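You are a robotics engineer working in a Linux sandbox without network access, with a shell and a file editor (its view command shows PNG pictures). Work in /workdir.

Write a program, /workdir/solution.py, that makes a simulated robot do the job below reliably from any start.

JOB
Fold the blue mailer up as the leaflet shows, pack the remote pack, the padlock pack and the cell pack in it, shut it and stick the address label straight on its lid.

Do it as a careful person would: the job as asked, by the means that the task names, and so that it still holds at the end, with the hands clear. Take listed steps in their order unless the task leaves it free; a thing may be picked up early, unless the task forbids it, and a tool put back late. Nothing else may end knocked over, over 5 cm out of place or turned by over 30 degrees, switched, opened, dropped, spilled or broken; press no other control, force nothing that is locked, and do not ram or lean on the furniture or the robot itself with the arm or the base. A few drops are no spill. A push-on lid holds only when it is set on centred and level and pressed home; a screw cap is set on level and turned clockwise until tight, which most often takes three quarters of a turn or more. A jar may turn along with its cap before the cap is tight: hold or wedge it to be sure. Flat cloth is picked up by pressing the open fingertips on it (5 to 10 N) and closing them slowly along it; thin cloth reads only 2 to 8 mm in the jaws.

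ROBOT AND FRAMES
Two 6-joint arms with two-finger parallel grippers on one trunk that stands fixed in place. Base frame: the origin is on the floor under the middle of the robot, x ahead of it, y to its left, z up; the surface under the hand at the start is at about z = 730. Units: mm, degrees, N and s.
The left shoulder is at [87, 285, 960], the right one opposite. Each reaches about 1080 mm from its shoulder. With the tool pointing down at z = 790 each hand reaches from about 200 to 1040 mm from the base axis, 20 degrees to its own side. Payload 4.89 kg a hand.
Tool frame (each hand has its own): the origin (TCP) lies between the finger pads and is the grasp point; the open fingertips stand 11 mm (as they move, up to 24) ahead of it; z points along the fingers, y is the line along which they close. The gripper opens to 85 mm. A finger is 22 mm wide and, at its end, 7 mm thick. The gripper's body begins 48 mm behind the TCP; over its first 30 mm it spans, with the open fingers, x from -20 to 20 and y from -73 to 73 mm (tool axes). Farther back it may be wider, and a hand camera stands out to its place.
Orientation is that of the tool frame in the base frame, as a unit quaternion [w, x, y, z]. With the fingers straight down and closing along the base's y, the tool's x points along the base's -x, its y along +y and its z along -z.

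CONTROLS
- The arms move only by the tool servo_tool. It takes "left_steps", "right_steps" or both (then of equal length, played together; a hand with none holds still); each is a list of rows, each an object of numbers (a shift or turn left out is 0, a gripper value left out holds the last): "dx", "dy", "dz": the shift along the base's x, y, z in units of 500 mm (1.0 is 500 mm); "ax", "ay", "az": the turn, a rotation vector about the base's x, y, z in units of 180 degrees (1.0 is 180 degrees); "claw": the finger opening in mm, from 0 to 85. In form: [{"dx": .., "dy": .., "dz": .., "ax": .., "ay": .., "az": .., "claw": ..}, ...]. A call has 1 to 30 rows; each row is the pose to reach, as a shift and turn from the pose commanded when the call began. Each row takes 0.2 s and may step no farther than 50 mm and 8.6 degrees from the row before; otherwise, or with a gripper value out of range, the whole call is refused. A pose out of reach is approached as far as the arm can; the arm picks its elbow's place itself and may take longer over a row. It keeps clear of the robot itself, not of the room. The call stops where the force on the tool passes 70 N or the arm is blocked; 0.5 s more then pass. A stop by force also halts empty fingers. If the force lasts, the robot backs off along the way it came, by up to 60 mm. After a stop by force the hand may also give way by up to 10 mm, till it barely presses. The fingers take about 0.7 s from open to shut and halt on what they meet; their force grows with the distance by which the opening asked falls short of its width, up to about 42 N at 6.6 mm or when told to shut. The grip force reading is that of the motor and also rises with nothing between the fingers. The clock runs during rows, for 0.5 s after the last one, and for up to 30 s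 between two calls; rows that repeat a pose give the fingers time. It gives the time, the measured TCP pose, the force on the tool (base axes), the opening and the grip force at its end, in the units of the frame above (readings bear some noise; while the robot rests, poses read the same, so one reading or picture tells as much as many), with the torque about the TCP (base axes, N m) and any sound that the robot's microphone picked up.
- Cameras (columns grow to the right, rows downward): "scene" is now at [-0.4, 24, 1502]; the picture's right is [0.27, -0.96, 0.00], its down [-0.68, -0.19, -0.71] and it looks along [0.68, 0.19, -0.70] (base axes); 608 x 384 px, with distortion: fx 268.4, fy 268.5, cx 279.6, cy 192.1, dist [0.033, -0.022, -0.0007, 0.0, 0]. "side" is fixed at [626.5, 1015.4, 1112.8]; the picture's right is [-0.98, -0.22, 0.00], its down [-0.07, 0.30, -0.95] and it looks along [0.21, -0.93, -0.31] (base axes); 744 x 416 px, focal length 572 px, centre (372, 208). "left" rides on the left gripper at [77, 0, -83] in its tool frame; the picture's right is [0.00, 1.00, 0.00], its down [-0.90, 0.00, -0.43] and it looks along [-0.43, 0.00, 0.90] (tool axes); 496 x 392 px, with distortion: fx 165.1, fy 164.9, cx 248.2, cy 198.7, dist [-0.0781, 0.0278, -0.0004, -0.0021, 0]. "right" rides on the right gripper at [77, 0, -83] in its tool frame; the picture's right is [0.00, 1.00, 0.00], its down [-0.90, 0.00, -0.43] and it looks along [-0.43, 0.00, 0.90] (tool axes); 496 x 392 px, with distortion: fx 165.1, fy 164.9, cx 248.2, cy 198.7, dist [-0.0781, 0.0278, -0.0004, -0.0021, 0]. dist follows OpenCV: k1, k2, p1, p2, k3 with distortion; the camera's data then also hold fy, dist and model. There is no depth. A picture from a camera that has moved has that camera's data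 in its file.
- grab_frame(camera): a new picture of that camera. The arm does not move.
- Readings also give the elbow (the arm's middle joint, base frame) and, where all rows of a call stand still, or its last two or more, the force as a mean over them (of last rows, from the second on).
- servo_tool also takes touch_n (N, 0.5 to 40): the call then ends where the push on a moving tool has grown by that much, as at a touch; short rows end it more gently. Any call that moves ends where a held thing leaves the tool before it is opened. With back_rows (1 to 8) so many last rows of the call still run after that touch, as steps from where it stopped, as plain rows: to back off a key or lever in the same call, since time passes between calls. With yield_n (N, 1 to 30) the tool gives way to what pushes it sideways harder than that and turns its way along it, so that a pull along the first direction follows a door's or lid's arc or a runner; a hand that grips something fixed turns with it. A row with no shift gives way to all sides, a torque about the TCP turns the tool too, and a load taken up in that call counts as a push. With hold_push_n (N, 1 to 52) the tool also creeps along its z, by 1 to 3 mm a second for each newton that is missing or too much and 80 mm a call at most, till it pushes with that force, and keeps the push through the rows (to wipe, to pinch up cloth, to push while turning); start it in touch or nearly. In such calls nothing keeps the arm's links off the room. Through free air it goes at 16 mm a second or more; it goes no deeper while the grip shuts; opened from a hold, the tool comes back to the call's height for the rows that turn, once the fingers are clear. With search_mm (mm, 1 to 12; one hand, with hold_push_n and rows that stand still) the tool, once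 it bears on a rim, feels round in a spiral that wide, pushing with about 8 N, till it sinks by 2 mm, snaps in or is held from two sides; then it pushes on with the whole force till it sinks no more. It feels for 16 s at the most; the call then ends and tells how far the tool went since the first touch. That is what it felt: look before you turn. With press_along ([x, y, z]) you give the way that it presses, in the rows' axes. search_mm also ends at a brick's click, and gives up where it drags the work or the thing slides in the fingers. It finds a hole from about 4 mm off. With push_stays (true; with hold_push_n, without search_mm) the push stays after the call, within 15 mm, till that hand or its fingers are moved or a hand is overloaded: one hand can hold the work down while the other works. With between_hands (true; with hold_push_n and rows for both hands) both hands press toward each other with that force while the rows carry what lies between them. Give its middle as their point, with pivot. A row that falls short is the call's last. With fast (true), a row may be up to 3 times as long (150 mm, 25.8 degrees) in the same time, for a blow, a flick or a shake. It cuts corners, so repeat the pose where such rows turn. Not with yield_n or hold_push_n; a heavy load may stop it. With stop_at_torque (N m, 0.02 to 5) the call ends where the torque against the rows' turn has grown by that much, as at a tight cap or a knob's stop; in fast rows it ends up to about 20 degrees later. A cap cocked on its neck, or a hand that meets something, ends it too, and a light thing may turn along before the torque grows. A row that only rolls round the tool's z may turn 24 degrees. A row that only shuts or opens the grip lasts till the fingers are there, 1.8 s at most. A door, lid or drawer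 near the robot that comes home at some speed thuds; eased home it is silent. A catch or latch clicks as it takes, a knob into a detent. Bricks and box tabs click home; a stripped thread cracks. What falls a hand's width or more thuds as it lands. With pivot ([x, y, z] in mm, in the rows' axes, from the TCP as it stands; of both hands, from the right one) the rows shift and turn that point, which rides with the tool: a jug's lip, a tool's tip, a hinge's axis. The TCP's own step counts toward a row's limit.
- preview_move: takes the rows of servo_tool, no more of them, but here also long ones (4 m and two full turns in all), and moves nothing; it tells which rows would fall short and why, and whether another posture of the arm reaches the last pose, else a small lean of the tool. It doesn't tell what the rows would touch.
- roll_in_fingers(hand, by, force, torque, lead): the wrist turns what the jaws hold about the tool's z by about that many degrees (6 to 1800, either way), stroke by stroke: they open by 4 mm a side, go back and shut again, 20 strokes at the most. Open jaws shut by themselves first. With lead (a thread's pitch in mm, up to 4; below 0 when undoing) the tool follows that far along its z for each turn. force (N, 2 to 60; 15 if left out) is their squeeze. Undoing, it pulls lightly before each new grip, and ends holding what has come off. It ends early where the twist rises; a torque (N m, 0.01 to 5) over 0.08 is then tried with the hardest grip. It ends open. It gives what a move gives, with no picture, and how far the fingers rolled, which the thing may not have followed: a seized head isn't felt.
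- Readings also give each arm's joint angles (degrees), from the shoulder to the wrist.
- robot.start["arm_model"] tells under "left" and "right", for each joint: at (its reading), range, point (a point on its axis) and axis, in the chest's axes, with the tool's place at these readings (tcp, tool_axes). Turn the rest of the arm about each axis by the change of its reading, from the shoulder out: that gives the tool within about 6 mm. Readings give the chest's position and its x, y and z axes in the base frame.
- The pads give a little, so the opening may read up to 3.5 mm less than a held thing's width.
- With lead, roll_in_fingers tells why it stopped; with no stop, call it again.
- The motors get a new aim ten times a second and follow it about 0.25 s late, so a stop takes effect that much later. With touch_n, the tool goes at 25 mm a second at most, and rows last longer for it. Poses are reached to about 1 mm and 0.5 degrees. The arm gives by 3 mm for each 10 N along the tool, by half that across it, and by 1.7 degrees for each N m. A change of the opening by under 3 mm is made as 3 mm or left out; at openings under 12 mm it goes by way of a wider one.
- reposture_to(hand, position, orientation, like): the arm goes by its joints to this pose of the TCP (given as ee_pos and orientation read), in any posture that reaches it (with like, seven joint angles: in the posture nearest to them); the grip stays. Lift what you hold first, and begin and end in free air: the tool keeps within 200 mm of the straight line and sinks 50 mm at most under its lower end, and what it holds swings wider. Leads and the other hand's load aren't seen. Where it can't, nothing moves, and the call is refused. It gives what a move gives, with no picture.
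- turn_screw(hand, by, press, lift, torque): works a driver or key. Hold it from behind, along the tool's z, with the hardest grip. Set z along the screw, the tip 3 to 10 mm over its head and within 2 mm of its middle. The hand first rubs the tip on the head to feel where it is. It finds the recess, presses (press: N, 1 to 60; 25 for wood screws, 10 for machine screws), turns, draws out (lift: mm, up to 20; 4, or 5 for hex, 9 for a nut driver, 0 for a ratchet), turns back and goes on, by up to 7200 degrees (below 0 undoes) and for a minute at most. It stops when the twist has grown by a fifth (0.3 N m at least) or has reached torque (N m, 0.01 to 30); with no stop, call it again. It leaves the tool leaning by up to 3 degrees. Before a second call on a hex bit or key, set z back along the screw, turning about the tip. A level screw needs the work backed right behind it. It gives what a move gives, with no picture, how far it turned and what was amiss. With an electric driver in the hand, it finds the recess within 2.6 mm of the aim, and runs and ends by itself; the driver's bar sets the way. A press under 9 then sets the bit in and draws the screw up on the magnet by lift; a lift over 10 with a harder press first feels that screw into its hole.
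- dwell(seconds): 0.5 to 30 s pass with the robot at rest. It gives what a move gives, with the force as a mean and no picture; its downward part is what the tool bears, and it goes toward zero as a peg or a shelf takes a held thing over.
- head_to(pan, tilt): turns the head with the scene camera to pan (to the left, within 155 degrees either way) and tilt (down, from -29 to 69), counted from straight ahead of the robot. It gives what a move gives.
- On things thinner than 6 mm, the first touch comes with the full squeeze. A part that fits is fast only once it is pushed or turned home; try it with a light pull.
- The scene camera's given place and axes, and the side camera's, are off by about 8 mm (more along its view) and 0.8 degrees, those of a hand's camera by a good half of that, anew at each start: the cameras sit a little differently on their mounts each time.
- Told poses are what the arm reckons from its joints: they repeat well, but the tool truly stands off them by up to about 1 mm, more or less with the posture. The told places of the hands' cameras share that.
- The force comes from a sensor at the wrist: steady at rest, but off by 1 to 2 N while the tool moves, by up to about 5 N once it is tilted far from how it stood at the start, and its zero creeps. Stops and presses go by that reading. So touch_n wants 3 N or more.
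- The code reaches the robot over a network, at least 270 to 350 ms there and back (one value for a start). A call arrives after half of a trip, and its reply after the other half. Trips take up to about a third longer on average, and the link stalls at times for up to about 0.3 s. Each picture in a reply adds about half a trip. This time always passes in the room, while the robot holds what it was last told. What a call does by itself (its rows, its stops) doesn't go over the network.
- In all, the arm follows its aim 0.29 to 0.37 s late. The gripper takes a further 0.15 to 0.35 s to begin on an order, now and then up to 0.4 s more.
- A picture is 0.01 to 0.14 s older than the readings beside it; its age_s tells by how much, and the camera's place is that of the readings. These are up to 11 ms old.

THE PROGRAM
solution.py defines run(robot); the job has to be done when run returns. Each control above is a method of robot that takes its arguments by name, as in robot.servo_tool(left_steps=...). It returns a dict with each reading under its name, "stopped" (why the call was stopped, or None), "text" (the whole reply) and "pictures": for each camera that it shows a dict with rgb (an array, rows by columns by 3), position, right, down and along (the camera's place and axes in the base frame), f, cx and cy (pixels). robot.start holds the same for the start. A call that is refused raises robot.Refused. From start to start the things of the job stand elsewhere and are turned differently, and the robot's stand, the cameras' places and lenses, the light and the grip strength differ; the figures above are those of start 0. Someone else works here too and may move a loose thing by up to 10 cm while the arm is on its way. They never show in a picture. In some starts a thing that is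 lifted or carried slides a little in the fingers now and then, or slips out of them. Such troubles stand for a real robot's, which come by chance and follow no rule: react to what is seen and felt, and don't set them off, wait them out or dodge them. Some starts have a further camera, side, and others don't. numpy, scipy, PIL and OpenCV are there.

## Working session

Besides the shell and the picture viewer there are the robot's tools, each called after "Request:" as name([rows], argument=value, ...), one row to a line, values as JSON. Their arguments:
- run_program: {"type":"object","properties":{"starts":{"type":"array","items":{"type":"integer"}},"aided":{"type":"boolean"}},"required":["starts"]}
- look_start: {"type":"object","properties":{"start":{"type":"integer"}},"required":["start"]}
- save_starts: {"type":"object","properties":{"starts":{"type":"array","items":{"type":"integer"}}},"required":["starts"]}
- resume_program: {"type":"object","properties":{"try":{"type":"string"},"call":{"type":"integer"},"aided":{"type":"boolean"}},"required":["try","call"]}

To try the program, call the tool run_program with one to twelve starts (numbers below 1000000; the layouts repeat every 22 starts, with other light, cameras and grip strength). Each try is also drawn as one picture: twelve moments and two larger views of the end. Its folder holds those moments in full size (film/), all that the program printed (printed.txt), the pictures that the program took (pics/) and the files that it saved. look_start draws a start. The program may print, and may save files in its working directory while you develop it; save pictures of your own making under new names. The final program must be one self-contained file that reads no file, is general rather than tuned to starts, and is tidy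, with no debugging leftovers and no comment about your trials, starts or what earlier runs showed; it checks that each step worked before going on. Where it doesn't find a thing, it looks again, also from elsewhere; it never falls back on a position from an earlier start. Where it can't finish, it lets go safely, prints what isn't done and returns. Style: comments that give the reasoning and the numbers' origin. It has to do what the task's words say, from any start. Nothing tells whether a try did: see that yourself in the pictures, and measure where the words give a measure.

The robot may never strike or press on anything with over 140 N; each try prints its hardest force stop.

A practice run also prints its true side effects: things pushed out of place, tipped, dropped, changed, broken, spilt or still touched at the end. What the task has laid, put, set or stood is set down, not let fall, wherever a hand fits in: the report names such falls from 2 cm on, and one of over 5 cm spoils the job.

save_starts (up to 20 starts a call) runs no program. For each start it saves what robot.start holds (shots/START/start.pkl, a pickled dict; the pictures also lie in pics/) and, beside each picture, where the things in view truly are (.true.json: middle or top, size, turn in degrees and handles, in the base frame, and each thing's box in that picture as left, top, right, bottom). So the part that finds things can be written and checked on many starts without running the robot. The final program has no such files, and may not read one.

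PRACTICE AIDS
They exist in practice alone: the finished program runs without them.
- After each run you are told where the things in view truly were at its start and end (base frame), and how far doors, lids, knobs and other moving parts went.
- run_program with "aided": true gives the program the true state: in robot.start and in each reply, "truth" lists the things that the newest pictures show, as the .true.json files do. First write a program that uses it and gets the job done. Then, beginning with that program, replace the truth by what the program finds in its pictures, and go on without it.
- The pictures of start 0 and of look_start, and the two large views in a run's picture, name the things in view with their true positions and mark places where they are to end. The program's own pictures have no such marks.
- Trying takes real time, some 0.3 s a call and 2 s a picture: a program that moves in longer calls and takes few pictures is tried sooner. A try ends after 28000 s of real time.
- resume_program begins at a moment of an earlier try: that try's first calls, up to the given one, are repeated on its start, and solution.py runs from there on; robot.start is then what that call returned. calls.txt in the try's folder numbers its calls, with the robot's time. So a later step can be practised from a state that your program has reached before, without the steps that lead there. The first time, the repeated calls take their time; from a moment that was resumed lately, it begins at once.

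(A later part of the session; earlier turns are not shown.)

```bash
cd /workdir; cat p/5_fold.py
```

```text
# ---------------------------------------------------------------- folding
# Creased board springs back to a little over half of the angle that it was bent to, so whatever has to stay
# up is either bent well past upright or held. One hand holds the light mailer while the other folds.
# Poses are written for a hand that works from the left; a mirrored frame makes them the right hand's.

ACROSS = rz(-90) @ DOWN     # fingers down and closing along u, the camera on the hand's own side
PINCH = 42                  # from the front crease to the ends of the fingers that hold the front wall
SEATED = 57                 # pressed to this height, with about 16 N, a side wall's strip lies level
FORK = 26                   # the flattest that the left wrist gets the fingers near the table's edge


def front_grip(frame, angle, opening=0, r=PINCH):
    """Fingers astride the front wall, which stands at this angle; the hand leans away from the other one."""
    return frame.tip((-HALF_U - r * cosd(angle), 35, BOARD / 2 + r * sind(angle)),
                     ry(angle - 90) @ rx(-25) @ ACROSS, opening)


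def wall_grip(frame, opening=0, z=32, v=90.1):
    """Fingers astride a finished side wall, leaning away from the lid."""
    return frame.tip((-5, v, z), ry(-15) @ DOWN, opening)


def beside(frame, place, lean, opening=0, y=0, u=0):
    """Fingers closing across a side wall and leaning outward; the point y of their ends is at place (v, w)."""
    return frame.tip((u, *place), rx(-lean) @ DOWN, opening, (0, y, 0))


def under_side(frame, angle, r=112, u=0):
    """The shut fingers' upper edge under the unrolled side wall, r from its crease."""
    return beside(frame, (HALF_V, 1) + r * heading(angle) + BOARD / 2 * heading(angle - 90), 50, y=-7, u=u)


def behind_back(frame, angle, r, v, slope=None):
    """The shut fingers' side against the outside of the back wall or of the lid above it."""
    slope = slope or np.interp(angle, [60, 100, 140], [22, 35, 48])
    forward, roll = np.interp(angle, [40, 85, 105, 140], [.12, -.2, -.2, .05]), np.interp(angle, [95, 140], [0, 50])
    R = pointing((forward, -cosd(slope), -sind(slope)), (-cosd(roll), 0, sind(roll)))
    out = vec(sind(angle), 0, -cosd(angle))
    gap = BOARD / 2 + 11 * abs(R[:, 0] @ out) + 7 * abs(R[:, 1] @ out)
    return frame.tip(vec(HALF_U + r * cosd(angle), v, BOARD / 2 + r * sind(angle)) + gap * out, R, 0)


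def pressing(state, side, z):
    """The fingertips' edge on a flat side wall."""
    return Frame(state, side).tip((0, 110, z), rx(-35) @ rz(90) @ DOWN, 40, (-11, 0, 0))


def fork(frame, u, z, opening):
    return frame.tip((u, 35, z), ry(FORK - 90) @ rx(-25) @ ACROSS, opening)


class Folding:
    """The leaflet's steps 2 to 7."""

    def __init__(self, scene):
        self.scene, self.arms = scene, scene.arms
        self.held = None        # the mailer's state when the holding hand took it
        self.done = set()       # the sides whose tabs have clicked, and the flaps that stay bent

    def holding(self, hand, **lifted):
        return Frame({**self.held, **lifted}, hand)

    def expect(self, crease, low, high):
        if not low <= self.scene.box[crease] <= high:
            what = crease if isinstance(crease, str) else f'{NAME[crease[1]]} {crease[0]}'
            raise Trouble(f'the {what} panel stands at {self.scene.box[crease]:.0f} degrees')

    def check_grip(self, hand, thickness):
        if not -2.5 < self.arms.width(hand) - thickness < 4:
            raise Trouble(f'the {NAME[hand]} hand does not hold the mailer')

    # ---- holding

    def drag_to_edge(self):
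        """Slide the flat blank under both hands till its front wall overhangs the table's edge."""
        arms, scene = self.arms, self.scene
        goal = scene.table.frame.state(78, scene.table.frame.local(placed(scene.home)[1])[1])
        for _ in range(5):
            scene.look(LEFT)
            if apart(scene.box, goal) < 14 and scene.table.frame.local(scene.frame().p)[0] < 82:
                return

            def both(states, z, **options):
                arms.move(LEFT, *[[pressing(state, side, z) for state in states] for side in (LEFT, RIGHT)], **options)
            arms.move(RIGHT, standby(scene.frame(RIGHT)))
            both([scene.box], 60)
            both([scene.box], 9)
            both([scene.box], -4, step=4, wait=1)       # 7 mm into the board: the arms give, with about 10 N
            # The fingers slip on the board by nearly a third of their way, so they go that much farther.
            way = sliding(scene.box, goal, share=1 + min(.4, 35 / apart(scene.box, goal)))
            both(way, -4, step=10, turn=3, wait=1)
            both(way[-1:], 60)
            arms.move(RIGHT, standby(Frame(goal, RIGHT)))
            scene.box.update(goal)
        raise Trouble('the blank does not slide to the edge')

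    def fork_front(self):
        """Take the flat front wall by its overhang, raising it to the fingers' slope as they shut."""
        arms, frame = self.arms, self.scene.frame()
        self.scene.box = {'front': 0, 'back': 0, 'lid': 0, **self.scene.box}
        u = -HALF_U - PINCH * cosd(FORK)
        arms.move(LEFT, [fork(frame, *p, 50) for p in ((-122, 90), (-122, 20), (-112, 11), (u, 3))])
        arms.move(LEFT, [fork(frame, u, 3, opening) for opening in (35, 18)], wait=2)
        arms.move(LEFT, [fork(frame, u, 12, 18), front_grip(frame, FORK, 18), front_grip(frame, FORK)], wait=3)
        self.taken(LEFT, BOARD, lambda f: front_grip(f, FORK))
        self.scene.box['front'] = FORK

    def take_front(self):
        """Take the creased front wall as it stands, and hold it upright."""
        arms, frame, angle = self.arms, self.scene.frame(), self.scene.box['front']
        arms.move(LEFT, [front_grip(frame, angle, 30, r) for r in (110, 75, PINCH)])
        arms.move(LEFT, front_grip(frame, angle), wait=3)
        self.taken(LEFT, BOARD, lambda f: front_grip(f, angle))
        self.turn_front(90)

    def turn_front(self, angle):
        self.arms.move(LEFT, [front_grip(self.holding(LEFT), a) for a in span(self.scene.box['front'], angle, 7)])
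        self.scene.box['front'] = angle

    def leave_front(self):
        frame, angle = self.holding(LEFT), self.scene.box['front']
        self.arms.move(LEFT, front_grip(frame, angle, 30), wait=2)
        self.arms.move(LEFT, [front_grip(frame, angle, 30, r) for r in (75, 110)] + [standby(frame)])

    def take_wall(self):
        arms, frame = self.arms, self.scene.frame(RIGHT)
        arms.move(RIGHT, [wall_grip(frame, 36, 110, 140), wall_grip(frame, 36, 92), wall_grip(frame, 36)])
        arms.move(RIGHT, wall_grip(frame), wait=3)
        self.taken(RIGHT, STRIP + BOARD, wall_grip)

    def leave_wall(self, frame):
        self.arms.move(RIGHT, wall_grip(frame, 36), wait=2)
        self.arms.move(RIGHT, [wall_grip(frame, 36, 92), wall_grip(frame, 36, 130, 150), standby(frame)])

    def taken(self, hand, thickness, grip):
        """Check a new grip, and bring the mailer back to its place with it."""
        scene = self.scene
        self.check_grip(hand, thickness)
        if apart(scene.box, scene.home) > 8:
            self.arms.move(hand, [grip(Frame(state, hand)) for state in sliding(scene.box, scene.home)], step=12, turn=3)
            scene.box.update(scene.home)
        self.held = dict(scene.box)

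    # ---- front and back

    def raise_ends(self):
        """Bend the back wall so far that it stays nearly upright by itself, then crease the front wall."""
        scene = self.scene
        if 'front' in scene.box:        # begun before
            scene.look(RIGHT, 'back', 'front')
        if scene.box.get('front', 0) < 32:
            self.drag_to_edge()
            self.fork_front()
            if scene.box['back'] < 25:
                self.swing_bottom()
                scene.look(RIGHT, 'back')
                self.expect('back', 25, 75)
            if scene.box['back'] < 70:
                self.overbend_back()
                scene.look(RIGHT, 'back')
                self.expect('back', 70, 100)
            # The grip shifts as it bends the flat wall, so it is given up and later taken anew.
            self.turn_front(98)
            self.turn_front(54)
            self.leave_front()
            scene.look(RIGHT, 'front', 'back')
        self.expect('front', 32, 75)

    def swing_bottom(self):
        """No finger gets under the flat lid. So the right hand pins the lid and the left swings all the rest
        up about the back crease; laid down again, the lid stands off the table."""
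        arms, left, right = self.arms, self.holding(LEFT), self.holding(RIGHT)

        def pin(u, v, z):
            return right.tip((u, v, z), pointing((.08, -sind(52), -cosd(52)), (0, 0, 1)), 0, (-11, 0, 0))

        def swung(angle):
            r = 2 * HALF_U + 2 * sind(min(angle, 90))
            wall = angle + np.interp(angle, [0, 70], [FORK, 0])
            u, w = vec(HALF_U, BOARD / 2) + (r * heading(angle) + PINCH * heading(wall)) * (-1, 1)
            return left.tip((u, 35, w), ry(wall - 90) @ rx(-25) @ ACROSS, 0)
        arms.move(RIGHT, [pin(100, 110, 90), pin(140, 68, 25), pin(140, 68, 8)])
        arms.move(RIGHT, pin(140, 68, 0), step=4, wait=1)
        arms.move(LEFT, [swung(a) for a in span(0, 107, 7)], step=25, wait=1)
        arms.move(LEFT, [swung(a) for a in span(107, 45, 7)], step=25)
        arms.move(RIGHT, [pin(135, 80, 20), pin(135, 185, 50), pin(120, 200, 90)])
        arms.move(LEFT, [swung(a) for a in span(45, 0, 7)], step=25)
        self.check_grip(LEFT, BOARD)
        self.scene.box['back'] = 40

    def overbend_back(self):
        """Bend the back wall to 150 degrees, from where it springs back to 87. The side walls fold its flat ears
        back on the way."""
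        arms, frame = self.arms, self.scene.frame(RIGHT)
        first = self.scene.box['back'] - 7

        def push(angle):        # first under the lid's wing, which stands highest, then on the wall itself
            return behind_back(frame, angle, np.interp(angle, [35, 60, 80, 105], [130, 110, 110, 50]),
                               np.interp(angle, [80, 105], [104, 68]))
        arms.move(RIGHT, [behind_back(frame, first + 20, 130, 190), behind_back(frame, first, 130, 155), push(first)])
        arms.move(RIGHT, [push(a) for a in span(first, 105, 5)], step=20)
        arms.move(RIGHT, [push(a) for a in span(105, 136, 5)], step=12)
        for angle in (146, 152, 155, 158):      # the arm gives by the last 8 degrees
            arms.move(RIGHT, push(angle), step=3)
            if np.linalg.norm(arms.force(RIGHT)) > 20:      # 150 degrees take 14 N
                break
        arms.dwell(3)       # held bent, board creeps
        arms.move(RIGHT, [push(a) for a in span(angle, 105, 7)] + [behind_back(frame, a, 50, 68, 35) for a in (100, 90, 80, 68)]
                  + [behind_back(frame, 68, 55, 175, 35)])
        self.scene.box.update({'back': 85, ('back ear', LEFT): -16, ('back ear', RIGHT): -16})

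    def right_back(self):
        """The crease's friction holds the back wall anywhere from 75 to 87 degrees; leave it at the most, as
        under 83 its ear is in the way of the side wall's strip."""
        frame = self.scene.frame(RIGHT)

        def push(angle, v=104):
            return behind_back(frame, angle, 110, v)
        self.arms.move(RIGHT, [push(73, 200), push(48, 170), push(48)])
        self.arms.move(RIGHT, [push(a) for a in span(48, 98, 6)], step=20)
        self.arms.move(RIGHT, [push(a) for a in span(94, 76, 2)] + [push(64), push(64, 170), push(85, 200)], step=25)

    # ---- sides

    def fold_ear(self, side, end):
        """Lead an ear round its crease to 170 degrees, from where it springs back to square."""
        arms, frame = self.arms, self.scene.frame(side)
        leaning = end == BACK and side == RIGHT     # that wall is still loose, and yields to a push high up
        wall, height, a, b, over = (86, 14, 37, 30, 4) if leaning else (89.5, 30, 34, 28, 2)
        up, inward = vec(end * cosd(wall), 0, sind(wall)), vec(-end * sind(wall), 0, cosd(wall))
        R = pointing(-cosd(35) * (vec(0, cosd(15), 0) + sind(15) * inward) - sind(35) * up, (-1, 0, 0))

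        def at(out, ahead, lift=0):
            return frame.tip(vec(end * HALF_U, EAR_V + out, BOARD / 2 + lift) + height * up + ahead * inward, R, 0)
        arms.move(side, [at(85, -35, 25), at(a, -32)])
        arms.move(side, [at(a + 2, -15)] + [at(a * cosd(t) + 2, b * sind(t)) for t in range(0, 151, 15)]
                  + [at(4 - a, 15 - over)], step=11, wait=1)
        arms.move(side, [at(4 - a, b), at(-10, b + 8), at(40, b + 8), at(70, b + 8, 25)], step=30)
        self.scene.box['front ear' if end == FRONT else 'back ear', side] = 90

    def lift_side(self, side, raised, lowered, u):
        """The holder raises this side off the table, the fingers go under it, and they lead it upright."""
        arms, frame = self.arms, self.scene.frame(side)

        def at(v, z):
            return beside(frame, (v, z), 50, y=-7, u=u)
        arms.move(side, [at(200, 130), at(250, 85), at(245, 26)], raised, step=30)
        arms.move(side, at(203, 26))
        arms.move(side, under_side(frame, 14, u=u), lowered, step=15, wait=1)
        arms.move(side, [under_side(frame, a, u=u * (90 - a) / 70) for a in span(20, 90, 5)], step=12, wait=1)

    def roll_side(self, side):
        """With the side wall upright against the ears, one finger backs it and the other leads the inner wall
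        over and down, till a squeeze at the foot brings its tab to the slot."""
        arms, frame = self.arms, self.scene.frame(side)

        def inner(bend):        # where a finger bears on the inner wall; the strip's crease takes the first of the bend
            return (vec(HALF_V, 64.5) + STRIP * heading(90 + min(.85 * bend, 95)) + 45 * heading(90 + bend)
                    + BOARD / 2 * heading(bend))

        def astride(bend, z):
            d = inner(bend) - (HALF_V + BOARD / 2, z)
            width = np.linalg.norm(d)
            return beside(frame, inner(bend), 180 - bearing(d) % 360, width, -width / 2)
        arms.move(side, [beside(frame, inner(0), 52, w, -w / 2 - 7) for w in (10, 20, 30, 40, 50, 60, 68)], wait=1)
        arms.move(side, [beside(frame, inner(bend), 52, 68, -34 - 7 * (bend < 40)) for bend in range(10, 51, 10)], step=10)
        arms.move(side, astride(60, 42), wait=1)
        arms.move(side, [astride(*p) for p in ((70, 43), (80, 43), (90, 43), (100, 42), (110, 40), (120, 37), (135, 33))],
                  step=6, turn=5, wait=1)
        arms.move(side, beside(frame, (78, 9), 0, 34), step=8, wait=1)
        for opening in (26, 18, 10, 0):
            arms.move(side, beside(frame, (95 - max(opening, STRIP + BOARD) / 2, 9), 0, opening), wait=2)
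        arms.dwell(2)
        arms.move(side, beside(frame, (90.1, 9), 0, 30), wait=2)
        arms.move(side, beside(frame, (90.1, 85), 0, 30))
        self.scene.box.update({('outer', side): 90, ('strip', side): 88, ('inner', side): 92})

    def press_side(self, side, depths):
        """Press on the strip, which drives the tab into its slot, till it clicks. The wall's top is at 66 mm
        and the arm gives 0.3 mm per newton, so 60 mm is a light press and 51 mm is one of 28 N."""
        arms, frame, clicks = self.arms, self.scene.frame(side), self.arms.clicks
        arms.move(side, [beside(frame, (88, z), 0) for z in (90, 72)], wait=3)
        for z in depths:
            arms.move(side, beside(frame, (88, z), 0), step=4, wait=1)
            if arms.clicks > clicks:
                break
        arms.move(side, beside(frame, (88, 90), 0))

    def fold_right(self):
        arms, scene, outer = self.arms, self.scene, ('outer', RIGHT)
        scene.box.setdefault(outer, 0)
        scene.look(RIGHT, 'front', 'back', outer)
        self.take_front()
        if scene.box[outer] < 20:
            scene.look(RIGHT, 'back')
            self.fold_ear(RIGHT, FRONT)
            self.fold_ear(RIGHT, BACK)
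            scene.look(RIGHT, 'back')

            # Lifted by its front wall, the mailer hangs level only with that wall at the crease's resting angle.
            def carried(angle, z):
                return front_grip(self.holding(LEFT, z=z, roll=-z / 7), angle)
            self.lift_side(RIGHT, [carried(70, 8), carried(50, 22), carried(42, 34)],
                           [carried(50, 12), carried(60, 0), carried(75, 0), carried(90, 0)], -15)
            frame = scene.frame(RIGHT)
            arms.move(RIGHT, [under_side(frame, a) for a in span(80, 30, 10)] + [under_side(frame, 28, 150)], step=25)
            scene.box.update({outer: 40, 'back': 77})
            self.check_grip(LEFT, BOARD)
            scene.look(RIGHT, 'back', outer)
            self.expect(outer, 20, 60)
        clicks = arms.clicks
        if scene.box[outer] < 75:
            self.right_back()
            frame = scene.frame(RIGHT)
            arms.move(RIGHT, [under_side(frame, 35, 165), under_side(frame, 22, 150), under_side(frame, 22)])
            arms.move(RIGHT, [under_side(frame, a) for a in span(30, 90, 5)], step=12, wait=1)
            self.roll_side(RIGHT)
        self.latch(RIGHT, clicks)
        self.right_back()
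        self.turn_front(93)
        self.turn_front(90)
        self.press_side(RIGHT, (SEATED,))
        self.leave_front()
        scene.box.update(front=89.5, back=89.5)
        scene.look(RIGHT, outer)
        self.expect(outer, 75, 110)
        scene.box[outer] = 90

    def latch(self, side, clicks):
        """Press on the rolled wall till its tab clicks, unless it has since `clicks` were counted."""
        if self.arms.clicks == clicks and side not in self.done:
            self.press_side(side, (60, 57, 54, 51))
            if self.arms.clicks == clicks:
                raise Trouble(f'the {NAME[side]} wall did not click home')
        self.done.add(side)

    def fold_left(self):
        arms, scene, outer = self.arms, self.scene, ('outer', LEFT)
        scene.box.setdefault(outer, 0)
        scene.look(LEFT, outer)
        self.take_wall()
        clicks = arms.clicks
        if scene.box[outer] < 20:
            scene.look(LEFT)
            self.fold_ear(LEFT, BACK)
            self.fold_ear(LEFT, FRONT)
            scene.look(LEFT)

            def rolled(angle):      # about the right wall's foot
                return wall_grip(self.holding(RIGHT, z=HALF_V * sind(angle), roll=angle))
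            clicks = arms.clicks
            self.lift_side(LEFT, [rolled(0), rolled(5), rolled(10)], [rolled(5), rolled(0)], 0)
            self.roll_side(LEFT)
        self.latch(LEFT, clicks)
        self.press_side(LEFT, (SEATED + 2,))
        self.leave_wall(self.holding(RIGHT))
        scene.look(LEFT, outer)
        self.expect(outer, 75, 110)
        scene.box[outer] = 90

    def bring_home(self):
        """Slide the open mailer back to the work place, if someone has moved it."""
        self.scene.look(LEFT)
        if apart(self.scene.box, self.scene.home) > 25:
            self.take_wall()
            self.leave_wall(self.holding(RIGHT))
            self.scene.look(LEFT)

    # ---- lid

    def fold_tuck(self):
        """Bend the tuck to 132 degrees, from where it springs back to about 75. The lid is leant back meanwhile,
        as the forearm would meet the table with the fingers any flatter than 80 degrees from the vertical."""
        arms, frame = self.arms, self.scene.frame()

        def grip(tuck, lid, r=28, opening=0):
            place = (vec(HALF_U, 25, WALL + BOARD / 2) + LID * vec(-sind(lid), 0, cosd(lid))
                     + r * vec(-sind(lid + tuck), 0, cosd(lid + tuck)))
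            return frame.tip(place, ry(-lid - tuck) @ rx(-30) @ ACROSS, opening)
        arms.move(LEFT, [frame.tip((15, 140, 290), rx(-30) @ ACROSS, 50), grip(0, 0, 95, 50), grip(0, 0, 28, 50)])
        arms.move(LEFT, grip(0, 0), wait=3)
        self.check_grip(LEFT, BOARD)
        arms.move(LEFT, [grip(t, np.interp(t, [55, 132], [0, -52])) for t in span(0, 132, 7)], wait=1)
        arms.dwell(3)
        arms.move(LEFT, [grip(*p) for p in np.linspace((132, -52), (80, -17), 8)])
        arms.move(LEFT, grip(80, -17, 28, 40), wait=2)
        arms.move(LEFT, grip(80, -17, 95, 40))
        self.scene.box.update(tuck=75, lid=-21)

    def fold_wing(self, side):
        """Lead a wing round with one finger and squeeze it toward the lid with both, to about 150 degrees. It
        springs back to just under square; a wing past square would be in the tuck's way."""
        arms, frame = self.arms, self.scene.frame(side)
        lid = ry(-self.scene.box['lid'] - 1)
        R = lid @ pointing((0, -cosd(28), -sind(28)), (0, 0, 1))

        def at(out, ahead, opening=60, back=0, lift=0):     # the front finger's corner, from the wing's crease
            return frame.tip(vec(HALF_U, WING_V, WALL + BOARD / 2) + lid @ vec(-ahead, out, 62 + lift), R, opening,
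                             (11, opening / 2 + back, 0))
        arms.move(side, [at(110, 40, lift=50), at(90, -30, back=7, lift=30), at(85, -30, back=7), at(36, -22, back=7)])
        arms.move(side, [at(37 * cosd(a) + 1.5 * sind(a), 36 * sind(a) + 14 * sind(2 * a), back=7 * (a < 85))
                         for a in range(0, 91, 15)] + [at(-8, 34), at(-18, 30), at(-28, 28)], step=8)
        arms.move(side, [at(-30, opening - 2, opening) for opening in (34, 26, 20)], step=8, wait=14)
        arms.move(side, [at(-28, opening / 2 + 5, opening) for opening in (34, 56)], wait=2)
        arms.move(side, [at(-5, 34), at(70, 34), at(90, 34, lift=60)], step=30)
        self.scene.box.update({('wing', side): 86, 'lid': -22})

    def fold_flaps(self):
        scene = self.scene
        if not {'tuck', ('wing', LEFT)} <= self.done:
            scene.look(RIGHT)
            self.take_wall()
            if 'tuck' not in self.done:
                self.fold_tuck()
                self.confirm(LEFT, 'tuck', 50)
            self.fold_wing(LEFT)
            self.confirm(LEFT, ('wing', LEFT), 35)
            self.leave_wall(self.holding(RIGHT))
        scene.look(LEFT)
        scene.box['front'] = 90
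        self.take_front()
        self.fold_wing(RIGHT)
        self.confirm(RIGHT, ('wing', RIGHT), 35)
        self.leave_front()

    def confirm(self, hand, crease, least):
        """Check by eye that a flap has stayed bent. Once it shows against the blue lid the picture tells no
        more, so the board's known spring gives its exact angle."""
        angle = self.scene.box[crease]
        self.scene.look(hand, crease)
        self.expect(crease, least, 120)
        self.scene.box[crease] = angle
        self.done.add(crease)

    def shut_lid(self):
        """One hand shuts the lid: the rear finger drives the lid, the front one keeps the tuck bent past square
        till its edge is behind the front wall, and the push down on the tuck keeps the mailer in place."""
        arms, scene = self.arms, self.scene
        scene.look(LEFT)
        frame, first = scene.frame(), scene.box['lid'] - 3
        hinge = vec(HALF_U, WALL + BOARD / 2)

        def on_lid(lid, short):     # (u, w) on the lid's outside, so far short of the tuck's crease
            return hinge + (LID - short) * heading(90 + lid) + BOARD / 2 * heading(lid)

        def finger(place, tilt, opening, which):
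            return frame.tip((place[0], 0, place[1]), ry(-tilt) @ ACROSS, opening, (0, which * opening / 2, 0))

        def on_tuck(lid, tuck, r, tilt=0, opening=None, lift=0):
            place = hinge + LID * heading(90 + lid) + r * heading(90 + lid + tuck) + BOARD / 2 * heading(lid + tuck)
            opening = opening or min(55, (on_lid(lid, 0) - place) @ heading(lid) / cosd(lid - tilt))
            return finger(place + (0, lift), tilt, opening, FRONT)

        def spanning(lid, place):
            d = on_lid(lid, 32) - place
            return finger(place, bearing(d), np.linalg.norm(d), FRONT)
        arms.move(LEFT, [frame.tip((-20, 60, 260), ACROSS, 55)] + [on_tuck(first, 80, 24, 0, 55, z) for z in (40, 10)])
        arms.move(LEFT, [on_tuck(first + 2, 86, 24, 0, 55, 2), on_tuck(first + 6, 94, 25, 0, 55, 1),
                         on_tuck(first + 12, 98, 26, 0, 55)], step=6, wait=1)
        arms.move(LEFT, [on_tuck(lid, 100, 28, 0, 50) for lid in span(first + 15, 20, 5)], step=10, wait=1)
        arms.move(LEFT, [on_tuck(lid, np.interp(lid, [20, 48], [100, 114]), np.interp(lid, [20, 48], [28, 38]),
                                 np.interp(lid, [25, 60], [0, 22])) for lid in range(25, 51, 5)], step=10, wait=1)
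        arms.move(LEFT, [spanning(lid, (u, w)) for lid, u, w in ((55, -39, 79), (60, -40, 75), (65, -42, 73),
                                                                 (69, -44, 72), (73, -46, 71), (77, -49, 70))], step=6, wait=1)
        arms.move(LEFT, [finger(on_lid(77, 32), 15, opening, BACK) for opening in (45, 60)], wait=1)
        arms.move(LEFT, [finger(on_lid(lid, 30), np.interp(lid, [77, 86], [15, 0]), 60, BACK) for lid in (80, 84, 88, 93)],
                  step=8, wait=2)
        arms.move(LEFT, finger(on_lid(90, 30) + (0, 60), 0, 60, BACK))
        scene.box.update({'lid': 91, 'tuck': 89, ('wing', LEFT): 90, ('wing', RIGHT): 90})
        self.confirm(LEFT, 'lid', 80)
```

```bash
cd /workdir; cat p/6_pack.py
```

```text
# ---------------------------------------------------------------- packing

# Across the mailer, where each pack is set down and where it is then pushed to. The fingers' links keep the
# hand from the side walls; the outer packs end within 76 mm of the middle, which leaves room for the wings.
BERTHS = {'remote pack': (28, 50), 'padlock pack': (-28, -53), 'cell pack': (-3, -3)}
LOW, HIGH = 26, 78      # a carried pack's foot: over the other packs, over the mailer's rim
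TILT = 12               # the hand leans this far toward the robot, to clear the raised lid

# Where the right hand passes lower than a pack's top while it folds (u0, u1, v0, v1)
LANES = ((-42, 20, -320, -220), (-30, 100, -258, -100), (100, 195, -275, -100))


def overhead(pose):
    """The pose raised over the tall things, and drawn in, as a stretched arm has no height to spare."""
    p, R, opening = pose
    rise = max(0, TABLE + 150 - p[2])
    return p + rise * np.r_[-R[:2, 2], 1], R, opening


class Grasp:
    """A way to hold a pack: the hand is turned against its length by a multiple of 90 degrees and tilted
    about the closing line, which keeps the pads flat on its sides. With a skew, the hand comes down turned
    by that much more, and the shutting fingers turn the light pack square to them."""

    def __init__(self, name, hand, turn, tilt, skew=0):
        self.name, self.hand, self.turn, self.tilt, self.skew = name, hand, turn, tilt, skew
        self.width = PACKS[name][0].size[turn % 180 == 0]
        self.span = (self.width + 22 * sind(abs(skew))) / cosd(skew)    # what the 22 mm wide fingers have to pass
        self.open, self.shut = min(self.span + 14, 85), self.width - 2.5    # the lightest grip that the jaws have

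    def pose(self, state, opening, lift=0, back=0):
        """With the fingers' lowest corner 4 mm over the pack's foot; `back` withdraws along the fingers."""
        return Frame(state).tip((0, 0, 4 + 11 * sind(self.tilt) + lift), rz(self.turn) @ ry(-self.tilt) @ DOWN, opening,
                                (0, 0, back))

    def squared(self, state):
        return {**state, 'yaw': state['yaw'] + self.skew}

    def suits(self, state):
        """Whether the jaws open wide enough, and the camera stays more or less on the robot's side."""
        return self.span < 78 and abs(wrap(state['yaw'] + self.turn + self.skew)) <= 110

    def facing(self, state):
        """A pack lies the same when turned half round: the one of the two states that turns the hand less."""
        return {**state, 'yaw': wrap(state['yaw'] + self.turn, 180) - self.turn}

    def approach(self, state):
        return [self.pose(state, self.open, 25, 45), self.pose(state, self.open, 25), self.pose(state, self.open)]


class Packing:
    """Moving the packs out of the blank's way, and later into the mailer."""

    def __init__(self, scene, folding):
        self.scene, self.arms, self.folding = scene, scene.arms, folding
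        self.taken = None       # the cells that the folding will need
        self.folded = False
        self.bumped = set()     # (pack, turn of the hand) for the grasps that met something
        self.begun = set()      # the packs that have been over the mailer

    # ---- planning

    def choose_home(self):
        """Pick the work place: the front wall over the table's edge, the middle far enough out for the left elbow,
        and, of the places that both hands reach, the one where the blank meets the least."""
        scene, table = self.scene, self.scene.table
        options = []
        for y in (215, 200, 230, 185, 245):
            home = table.frame.state(max(75, 690 - table.edge), y - table.frame.p[1])
            swept = np.any([table.under(MAILER, state, 8) for state in sliding(scene.box, home, 8)], axis=0)
            options.append((np.sum(swept & table.tall) // 30, len(options), home, swept))
        for _, _, scene.home, swept in sorted(options, key=lambda option: option[:2]):
            frame, name = Frame(scene.home), next(iter(PACKS))
            grasp = Grasp(name, RIGHT, 0, TILT)
            if (self.arms.reaches(RIGHT, [grasp.pose(frame.state(5, BERTHS[name][0]), grasp.shut, HIGH)])
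                    and self.arms.reaches(LEFT, [fork(frame, -134, z, 50) for z in (90, 20)])):
                break
        u, v, _ = np.moveaxis(frame.local(table.cells), -1, 0)
        self.taken = np.any([swept] + [(u0 < u) & (u < u1) & (v0 < v) & (v < v1) for u0, u1, v0, v1 in LANES], axis=0)

    def others(self, name, margin=0):
        table = self.scene.table
        return np.any([table.under(PACKS[other][0], state, margin) for other, state in self.scene.packs.items()
                       if other != name] + [np.zeros_like(table.tall)], axis=0)

    def gaps(self, name, poses, box):
        """How near each point of a hand that goes through these poses comes to the tall things (80 mm at most),
        the other packs and, if its state is given, the folded mailer with its raised lid. The packs' places are
        known three times as well as the rest, so a millimetre from them counts as three."""
        table = self.scene.table
        poses = poses[:1] + [pose for a, b in zip(poses, poses[1:]) for pose in between(a, b, rows_needed(a, b, 15, 8))]
        points = np.vstack([hand_points(pose) for pose in poses])
        height = points[:, 2] - TABLE
        gaps = [np.maximum(table.distance(table.tall, points), height - 80),
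                3 * np.maximum(table.distance(self.others(name), points), height - 18)]
        if box:
            u, v, w = Frame(box).local(points).T
            gaps += [np.max([abs(u) - 55, abs(v) - 97, w - 67], axis=0),
                     np.max([abs(u - 56) - 12, abs(v) - 140, w - 225], axis=0)]
        return np.min(gaps, axis=0)

    def route(self, grasp, state, box):
        """The poses that carry a pack low from where it lies to the mailer's right side, round the lid."""
        frame = Frame(box)
        u, v, _ = frame.local(placed(state)[1])
        stops = [frame.state(min(u, 190), -235), frame.state(20, -225)] if u > 60 else []
        return [grasp.pose(s, grasp.shut, LOW) for s in [state] + [grasp.facing(s) for s in stops + [frame.state(5, -165)]]]

    def packing_grasp(self, name, state, box, margin):
        """The grasp that takes a pack from here straight into the mailer, if there is one."""
        for turn in sorted((0, 180), key=lambda turn: abs(wrap(state['yaw'] + turn))):
            grasp = Grasp(name, RIGHT, turn, TILT)
            if (grasp.suits(state) and (name, turn) not in self.bumped
                    and self.gaps(name, grasp.approach(state) + self.route(grasp, state, box), box).min() > margin
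                    and self.arms.reaches(RIGHT, grasp.approach(state))):
                return grasp
        return None

    def any_grasps(self, name, state):
        """The grasps that can be made here, the roomiest and plainest first. A steeper tilt reaches farther.
        Once the lid is up, it is in the way of the left forearm."""
        options = []
        for tilt, turn, skew, hand in product((TILT, 25, 35, 44), (0, 180, 90, -90), (0, -20, 20),
                                              (RIGHT,) if self.folded else (RIGHT, LEFT)):
            grasp = Grasp(name, hand, turn, tilt, skew)
            if grasp.suits(state) and (name, turn) not in self.bumped:
                way = grasp.approach(grasp.squared(state))
                want = np.maximum(18 - self.gaps(name, way, self.folded and self.scene.box), 0)
                cost = want.max() + 5 * want.mean() + tilt / 8 + abs(skew) / 8 + 4 * (hand == LEFT) + (turn % 180 > 0)
                options.append((cost, grasp, way))
        for _, grasp, way in sorted(options, key=lambda option: option[0]):
            if self.arms.reaches(grasp.hand, [overhead(way[0])] + way):
                yield grasp

    def free_places(self, name, blocked, cost):
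        """Up to eight states, the cheapest first, in which the pack would lie off the blocked cells with room for
        the fingers. It may overhang the table's edge by 10 mm; to lie on a lead costs dearly."""
        table, (length, width, _) = self.scene.table, PACKS[name][0].size
        blocked = blocked | table.tall | self.others(name, 8)
        leads = cv2.morphologyEx(np.uint8(table.low), cv2.MORPH_CLOSE, disc(30 / table.CELL))
        leads[:4] = 0       # that is the edge itself

        def costs(along_u, along_v):
            kernel = int(along_v / table.CELL) | 1, int(along_u / table.CELL) | 1
            on_blocked, on_leads = (cv2.boxFilter(np.float32(m), -1, kernel, normalize=False) for m in (blocked, leads))
            return np.where((on_blocked > .5) | (table.u[:, None] < along_u / 2 - 10), np.inf, cost + 15 * on_leads)
        field, places = np.array([costs(length, width + 28), costs(width + 28, length) + 20]), []
        while len(places) < 8 and np.isfinite(field.min()):
            k, i, j = np.unravel_index(np.argmin(field), field.shape)
            places.append((field[k, i, j], table.frame.state(table.u[i], table.v[j], 90 * k)))
            field[k, max(i - 15, 0):i + 16, max(j - 15, 0):j + 16] = np.inf
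        return places

    def plan_parking(self, name):
        """A grasp, a carrying height and a place from which the pack can go straight into the mailer: mostly at
        the table's edge, which is bare. The left hand doesn't reach that far, and only brings the pack nearer."""
        scene, table, state = self.scene, self.scene.table, self.scene.packs[name]
        box = self.folded and scene.box

        def from_place(x, y):
            return np.linalg.norm(table.cells[..., :2] - (x, y), axis=2)
        places = self.free_places(name, self.taken, table.u[:, None] + .3 * from_place(state['x'], state['y']))
        places = {RIGHT: [(cost, place) for cost, place in places
                          if self.packing_grasp(name, place, box or scene.home, 8)],
                  LEFT: self.free_places(name, table.under(MAILER, scene.box, 4), from_place(table.edge + 150, 0))}
        for grasp in self.any_grasps(name, state):
            for _, place in places[grasp.hand]:
                place = grasp.facing(place)
                for lift in (LOW, HIGH + 10):
                    way = [grasp.pose(s, grasp.shut, lift) for s in (grasp.squared(state), place)]
                    # Where the pack lies now, the grasp is as roomy as can be had; so only the rest is judged.
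                    onward = between(*way, 6) + grasp.approach(place)[::-1]
                    if self.gaps(name, onward, box).min() > 3:
                        if self.arms.reaches(grasp.hand, way + grasp.approach(place)):
                            return grasp, lift, place
                        break
        raise Trouble(f'there is no way to move the {name} aside')

    # ---- handling

    def seen_from_above(self, grasp):
        """Hover over a pack and measure it again. Returns whether it lay where it was thought to."""
        scene, name, hand = self.scene, grasp.name, grasp.hand
        before = scene.packs[name]
        hover = grasp.approach(grasp.squared(before))[0]
        # Glare may hide a pack from one side, so there are other sides to look from.
        others = [ROOM.tip((before['x'] - 30, before['y'], 130), ry(-20) @ rz(turn) @ DOWN, 85) for turn in (0, 70, -70)]
        for pose in [hover] + others:
            if pose is hover or self.arms.reaches(hand, [pose]):
                self.travel(hand, pose)
                view = self.arms.view(hand)
                state, sure = max((scene.table.locate(*PACKS[name], [view], before, radius) for radius in (24, 120)),
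                                  key=lambda t: t[1])
                if sure > .55:
                    scene.packs[name] = {**state, 'yaw': before['yaw'] + wrap(state['yaw'] - before['yaw'], 180)}
                    if pose is not hover:
                        self.travel(hand, hover)
                    return apart(scene.packs[name], before) < 12
        self.travel(hand, REST[hand])
        scene.find_pack(name)
        return False

    def travel(self, hand, pose):
        """Go over everything on the table, and round the raised lid, to a pose."""
        here = self.arms.aim[hand]
        way = [overhead(here), overhead(pose), pose]
        if self.folded and hand == RIGHT and max(self.scene.frame().local(p[0])[0] for p in (here, pose)) > 40:
            way.insert(1, self.scene.frame().tip((40, -260, 150), ry(-TILT) @ DOWN, pose[2]))
        self.arms.move(hand, way)

    @contextmanager
    def picked(self, grasp, lift, refuge):
        """Take a pack up. If the work with it goes wrong, it is set down at the refuge and not let fall."""
        arms, name, state = self.arms, grasp.name, grasp.squared(self.scene.packs[grasp.name])
        first, *way = grasp.approach(state)
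        arms.move(grasp.hand, first, wait=1)
        if arms.move(grasp.hand, way, step=5, touch_n=6):
            self.bumped.add((name, grasp.turn))
            raise Trouble(f'the fingers came down on something beside the {name}')
        self.bumped.clear()
        arms.move(grasp.hand, grasp.pose(state, grasp.shut), wait=3)
        try:
            self.carry(grasp, [grasp.pose(state, grasp.shut, lift)])
            yield
        except Trouble:
            if self.holds(grasp):
                (x, y, _), R = arms.measured(grasp.hand)
                above = grasp.pose(refuge, grasp.shut, HIGH)
                self.carry(grasp, [(vec(x, y, above[0][2]), R, grasp.shut), above, grasp.pose(refuge, grasp.shut, 12)])
                self.set_down(grasp, refuge)
                self.scene.packs[name] = refuge
            raise

    def holds(self, grasp):
        """Empty jaws reach the opening asked; a pack stops them about 2 mm short of it."""
        return self.arms.width(grasp.hand) > grasp.shut + .8

    def carry(self, grasp, way):
        self.arms.move(grasp.hand, way, step=25, loaded=True)
        if not self.holds(grasp):
            raise Trouble(f'the {grasp.name} is not in the {NAME[grasp.hand]} hand')

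    def set_down(self, grasp, state):
        """Lower till the pack stands, and let go. Returns whether it got all the way down."""
        arms = self.arms
        arms.move(grasp.hand, grasp.pose(state, grasp.shut, -2), step=4, touch_n=4, loaded=True)
        if arms.tip(grasp.hand)[2] > Frame(state).p[2] + 4 + 11 * sind(grasp.tilt) + 10:
            return False
        arms.grip(grasp.hand, grasp.width + 7, wait=3)
        arms.move(grasp.hand, grasp.pose(state, grasp.width + 7, 30), step=12)
        return True

    def park(self, name):
        scene = self.scene
        grasp, lift, place = self.plan_parking(name)
        self.travel(-grasp.hand, REST[-grasp.hand])
        if not self.seen_from_above(grasp):
            return
        with self.picked(grasp, lift, grasp.squared(scene.packs[name])):
            self.carry(grasp, [grasp.pose(place, grasp.shut, z) for z in (lift, 12)])
            if not self.set_down(grasp, place):
                raise Trouble(f'the {name} came down on something')
        scene.packs[name] = place
        self.travel(grasp.hand, REST[grasp.hand])

    def make_room(self):
        """Park each pack that lies in the blank's way, or that could not be fetched once the lid is up."""
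        scene = self.scene
        if not scene.home:
            self.choose_home()
        for _ in range(10):
            awkward = [name for name, state in scene.packs.items()
                       if (scene.table.under(PACKS[name][0], state) & self.taken).sum() > 12
                       or not self.packing_grasp(name, state, scene.home, 6)]
            if not awkward:
                break
            self.park(min(awkward, key=lambda name: scene.packs[name]['x']))
        else:
            raise Trouble('the packs could not be cleared out of the way')
        for hand in NAME:
            self.travel(hand, REST[hand])

    def seen_inside(self, name, v, radius=24):
        """Where across the mailer a pack lies in it, looked for near v; None if it doesn't show there."""
        frame = self.scene.frame()
        view = self.scene.view_from(RIGHT, frame.tip((5, v / 2 - 15, 110), rx(8) @ ry(-TILT) @ DOWN, 85))
        state, sure = self.scene.table.locate(*PACKS[name], [view], {**frame.state(5, v), 'z': BOARD}, radius)
        u, v, _ = frame.local(placed(state)[1])
        return (u, v) if sure > .3 and abs(u) < 35 and abs(v) < 72 else None

    def put_in(self, name):
        arms, scene = self.arms, self.scene
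        for _ in range(5):
            grasp = self.packing_grasp(name, scene.packs[name], scene.box, 2)
            if not grasp:
                self.park(name)
            elif self.seen_from_above(grasp):
                break
        else:
            raise Trouble(f'the {name} could not be taken')
        with self.picked(grasp, LOW, grasp.facing(scene.frame().state(5, -185))):
            self.carry(grasp, self.route(grasp, scene.packs[name], scene.box)[1:])
            scene.look(LEFT)
            gate, berth = ({**grasp.facing(scene.frame().state(5, v)), 'z': BOARD} for v in (-165, BERTHS[name][0]))
            self.begun.add(name)
            self.carry(grasp, [grasp.pose(s, grasp.shut, HIGH - BOARD) for s in (gate, berth)])
            if not self.set_down(grasp, berth):
                raise Trouble(f'the {name} caught on the way into the mailer')
        arms.move(RIGHT, grasp.pose(berth, grasp.width + 7, 80))

    def push_across(self, name, u, v):
        """Push a pack on to its berth with the shut fingers."""
        arms, frame, goal = self.arms, self.scene.frame(), BERTHS[name][1]
        way = np.sign(goal - v)
        reach = way * (PACKS[name][0].size[1] / 2 + 7)

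        def finger(v, z):
            return frame.tip((np.clip(u, -5, 8), v, z), ry(-TILT) @ DOWN, 0)
        start = v - reach - 7 * way
        if abs(start) > 45:     # the fingers' links would meet the wall
            return
        arms.move(RIGHT, [finger(start, 90), finger(start, 40)], wait=3)
        arms.move(RIGHT, finger(start, 10), step=10)
        arms.move(RIGHT, finger(goal - reach, 10), step=5, wait=1)
        arms.move(RIGHT, [finger(goal - 1.3 * reach, 10), finger(goal - 1.3 * reach, 90)])

    def stow(self, name):
        scene, (first, last) = self.scene, BERTHS[name]
        self.folded = True
        self.folding.bring_home()
        outside = scene.frame().tip((5, -170, 130), ry(-TILT) @ DOWN, 85)
        place = None
        if name in self.begun:      # it may have slipped out over the mailer
            self.arms.move(RIGHT, outside)
            place = self.seen_inside(name, 0, 75)
            self.arms.move(RIGHT, outside)
        if not place:
            self.put_in(name)
            place = self.seen_inside(name, first)
        if place and last != first and abs(place[1] - last) > 4:
            self.push_across(name, *place)
            place = self.seen_inside(name, last, 50)
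        if not place:
            raise Trouble(f'the {name} does not show in the mailer')
        del scene.packs[name]
        self.arms.move(RIGHT, outside)
```

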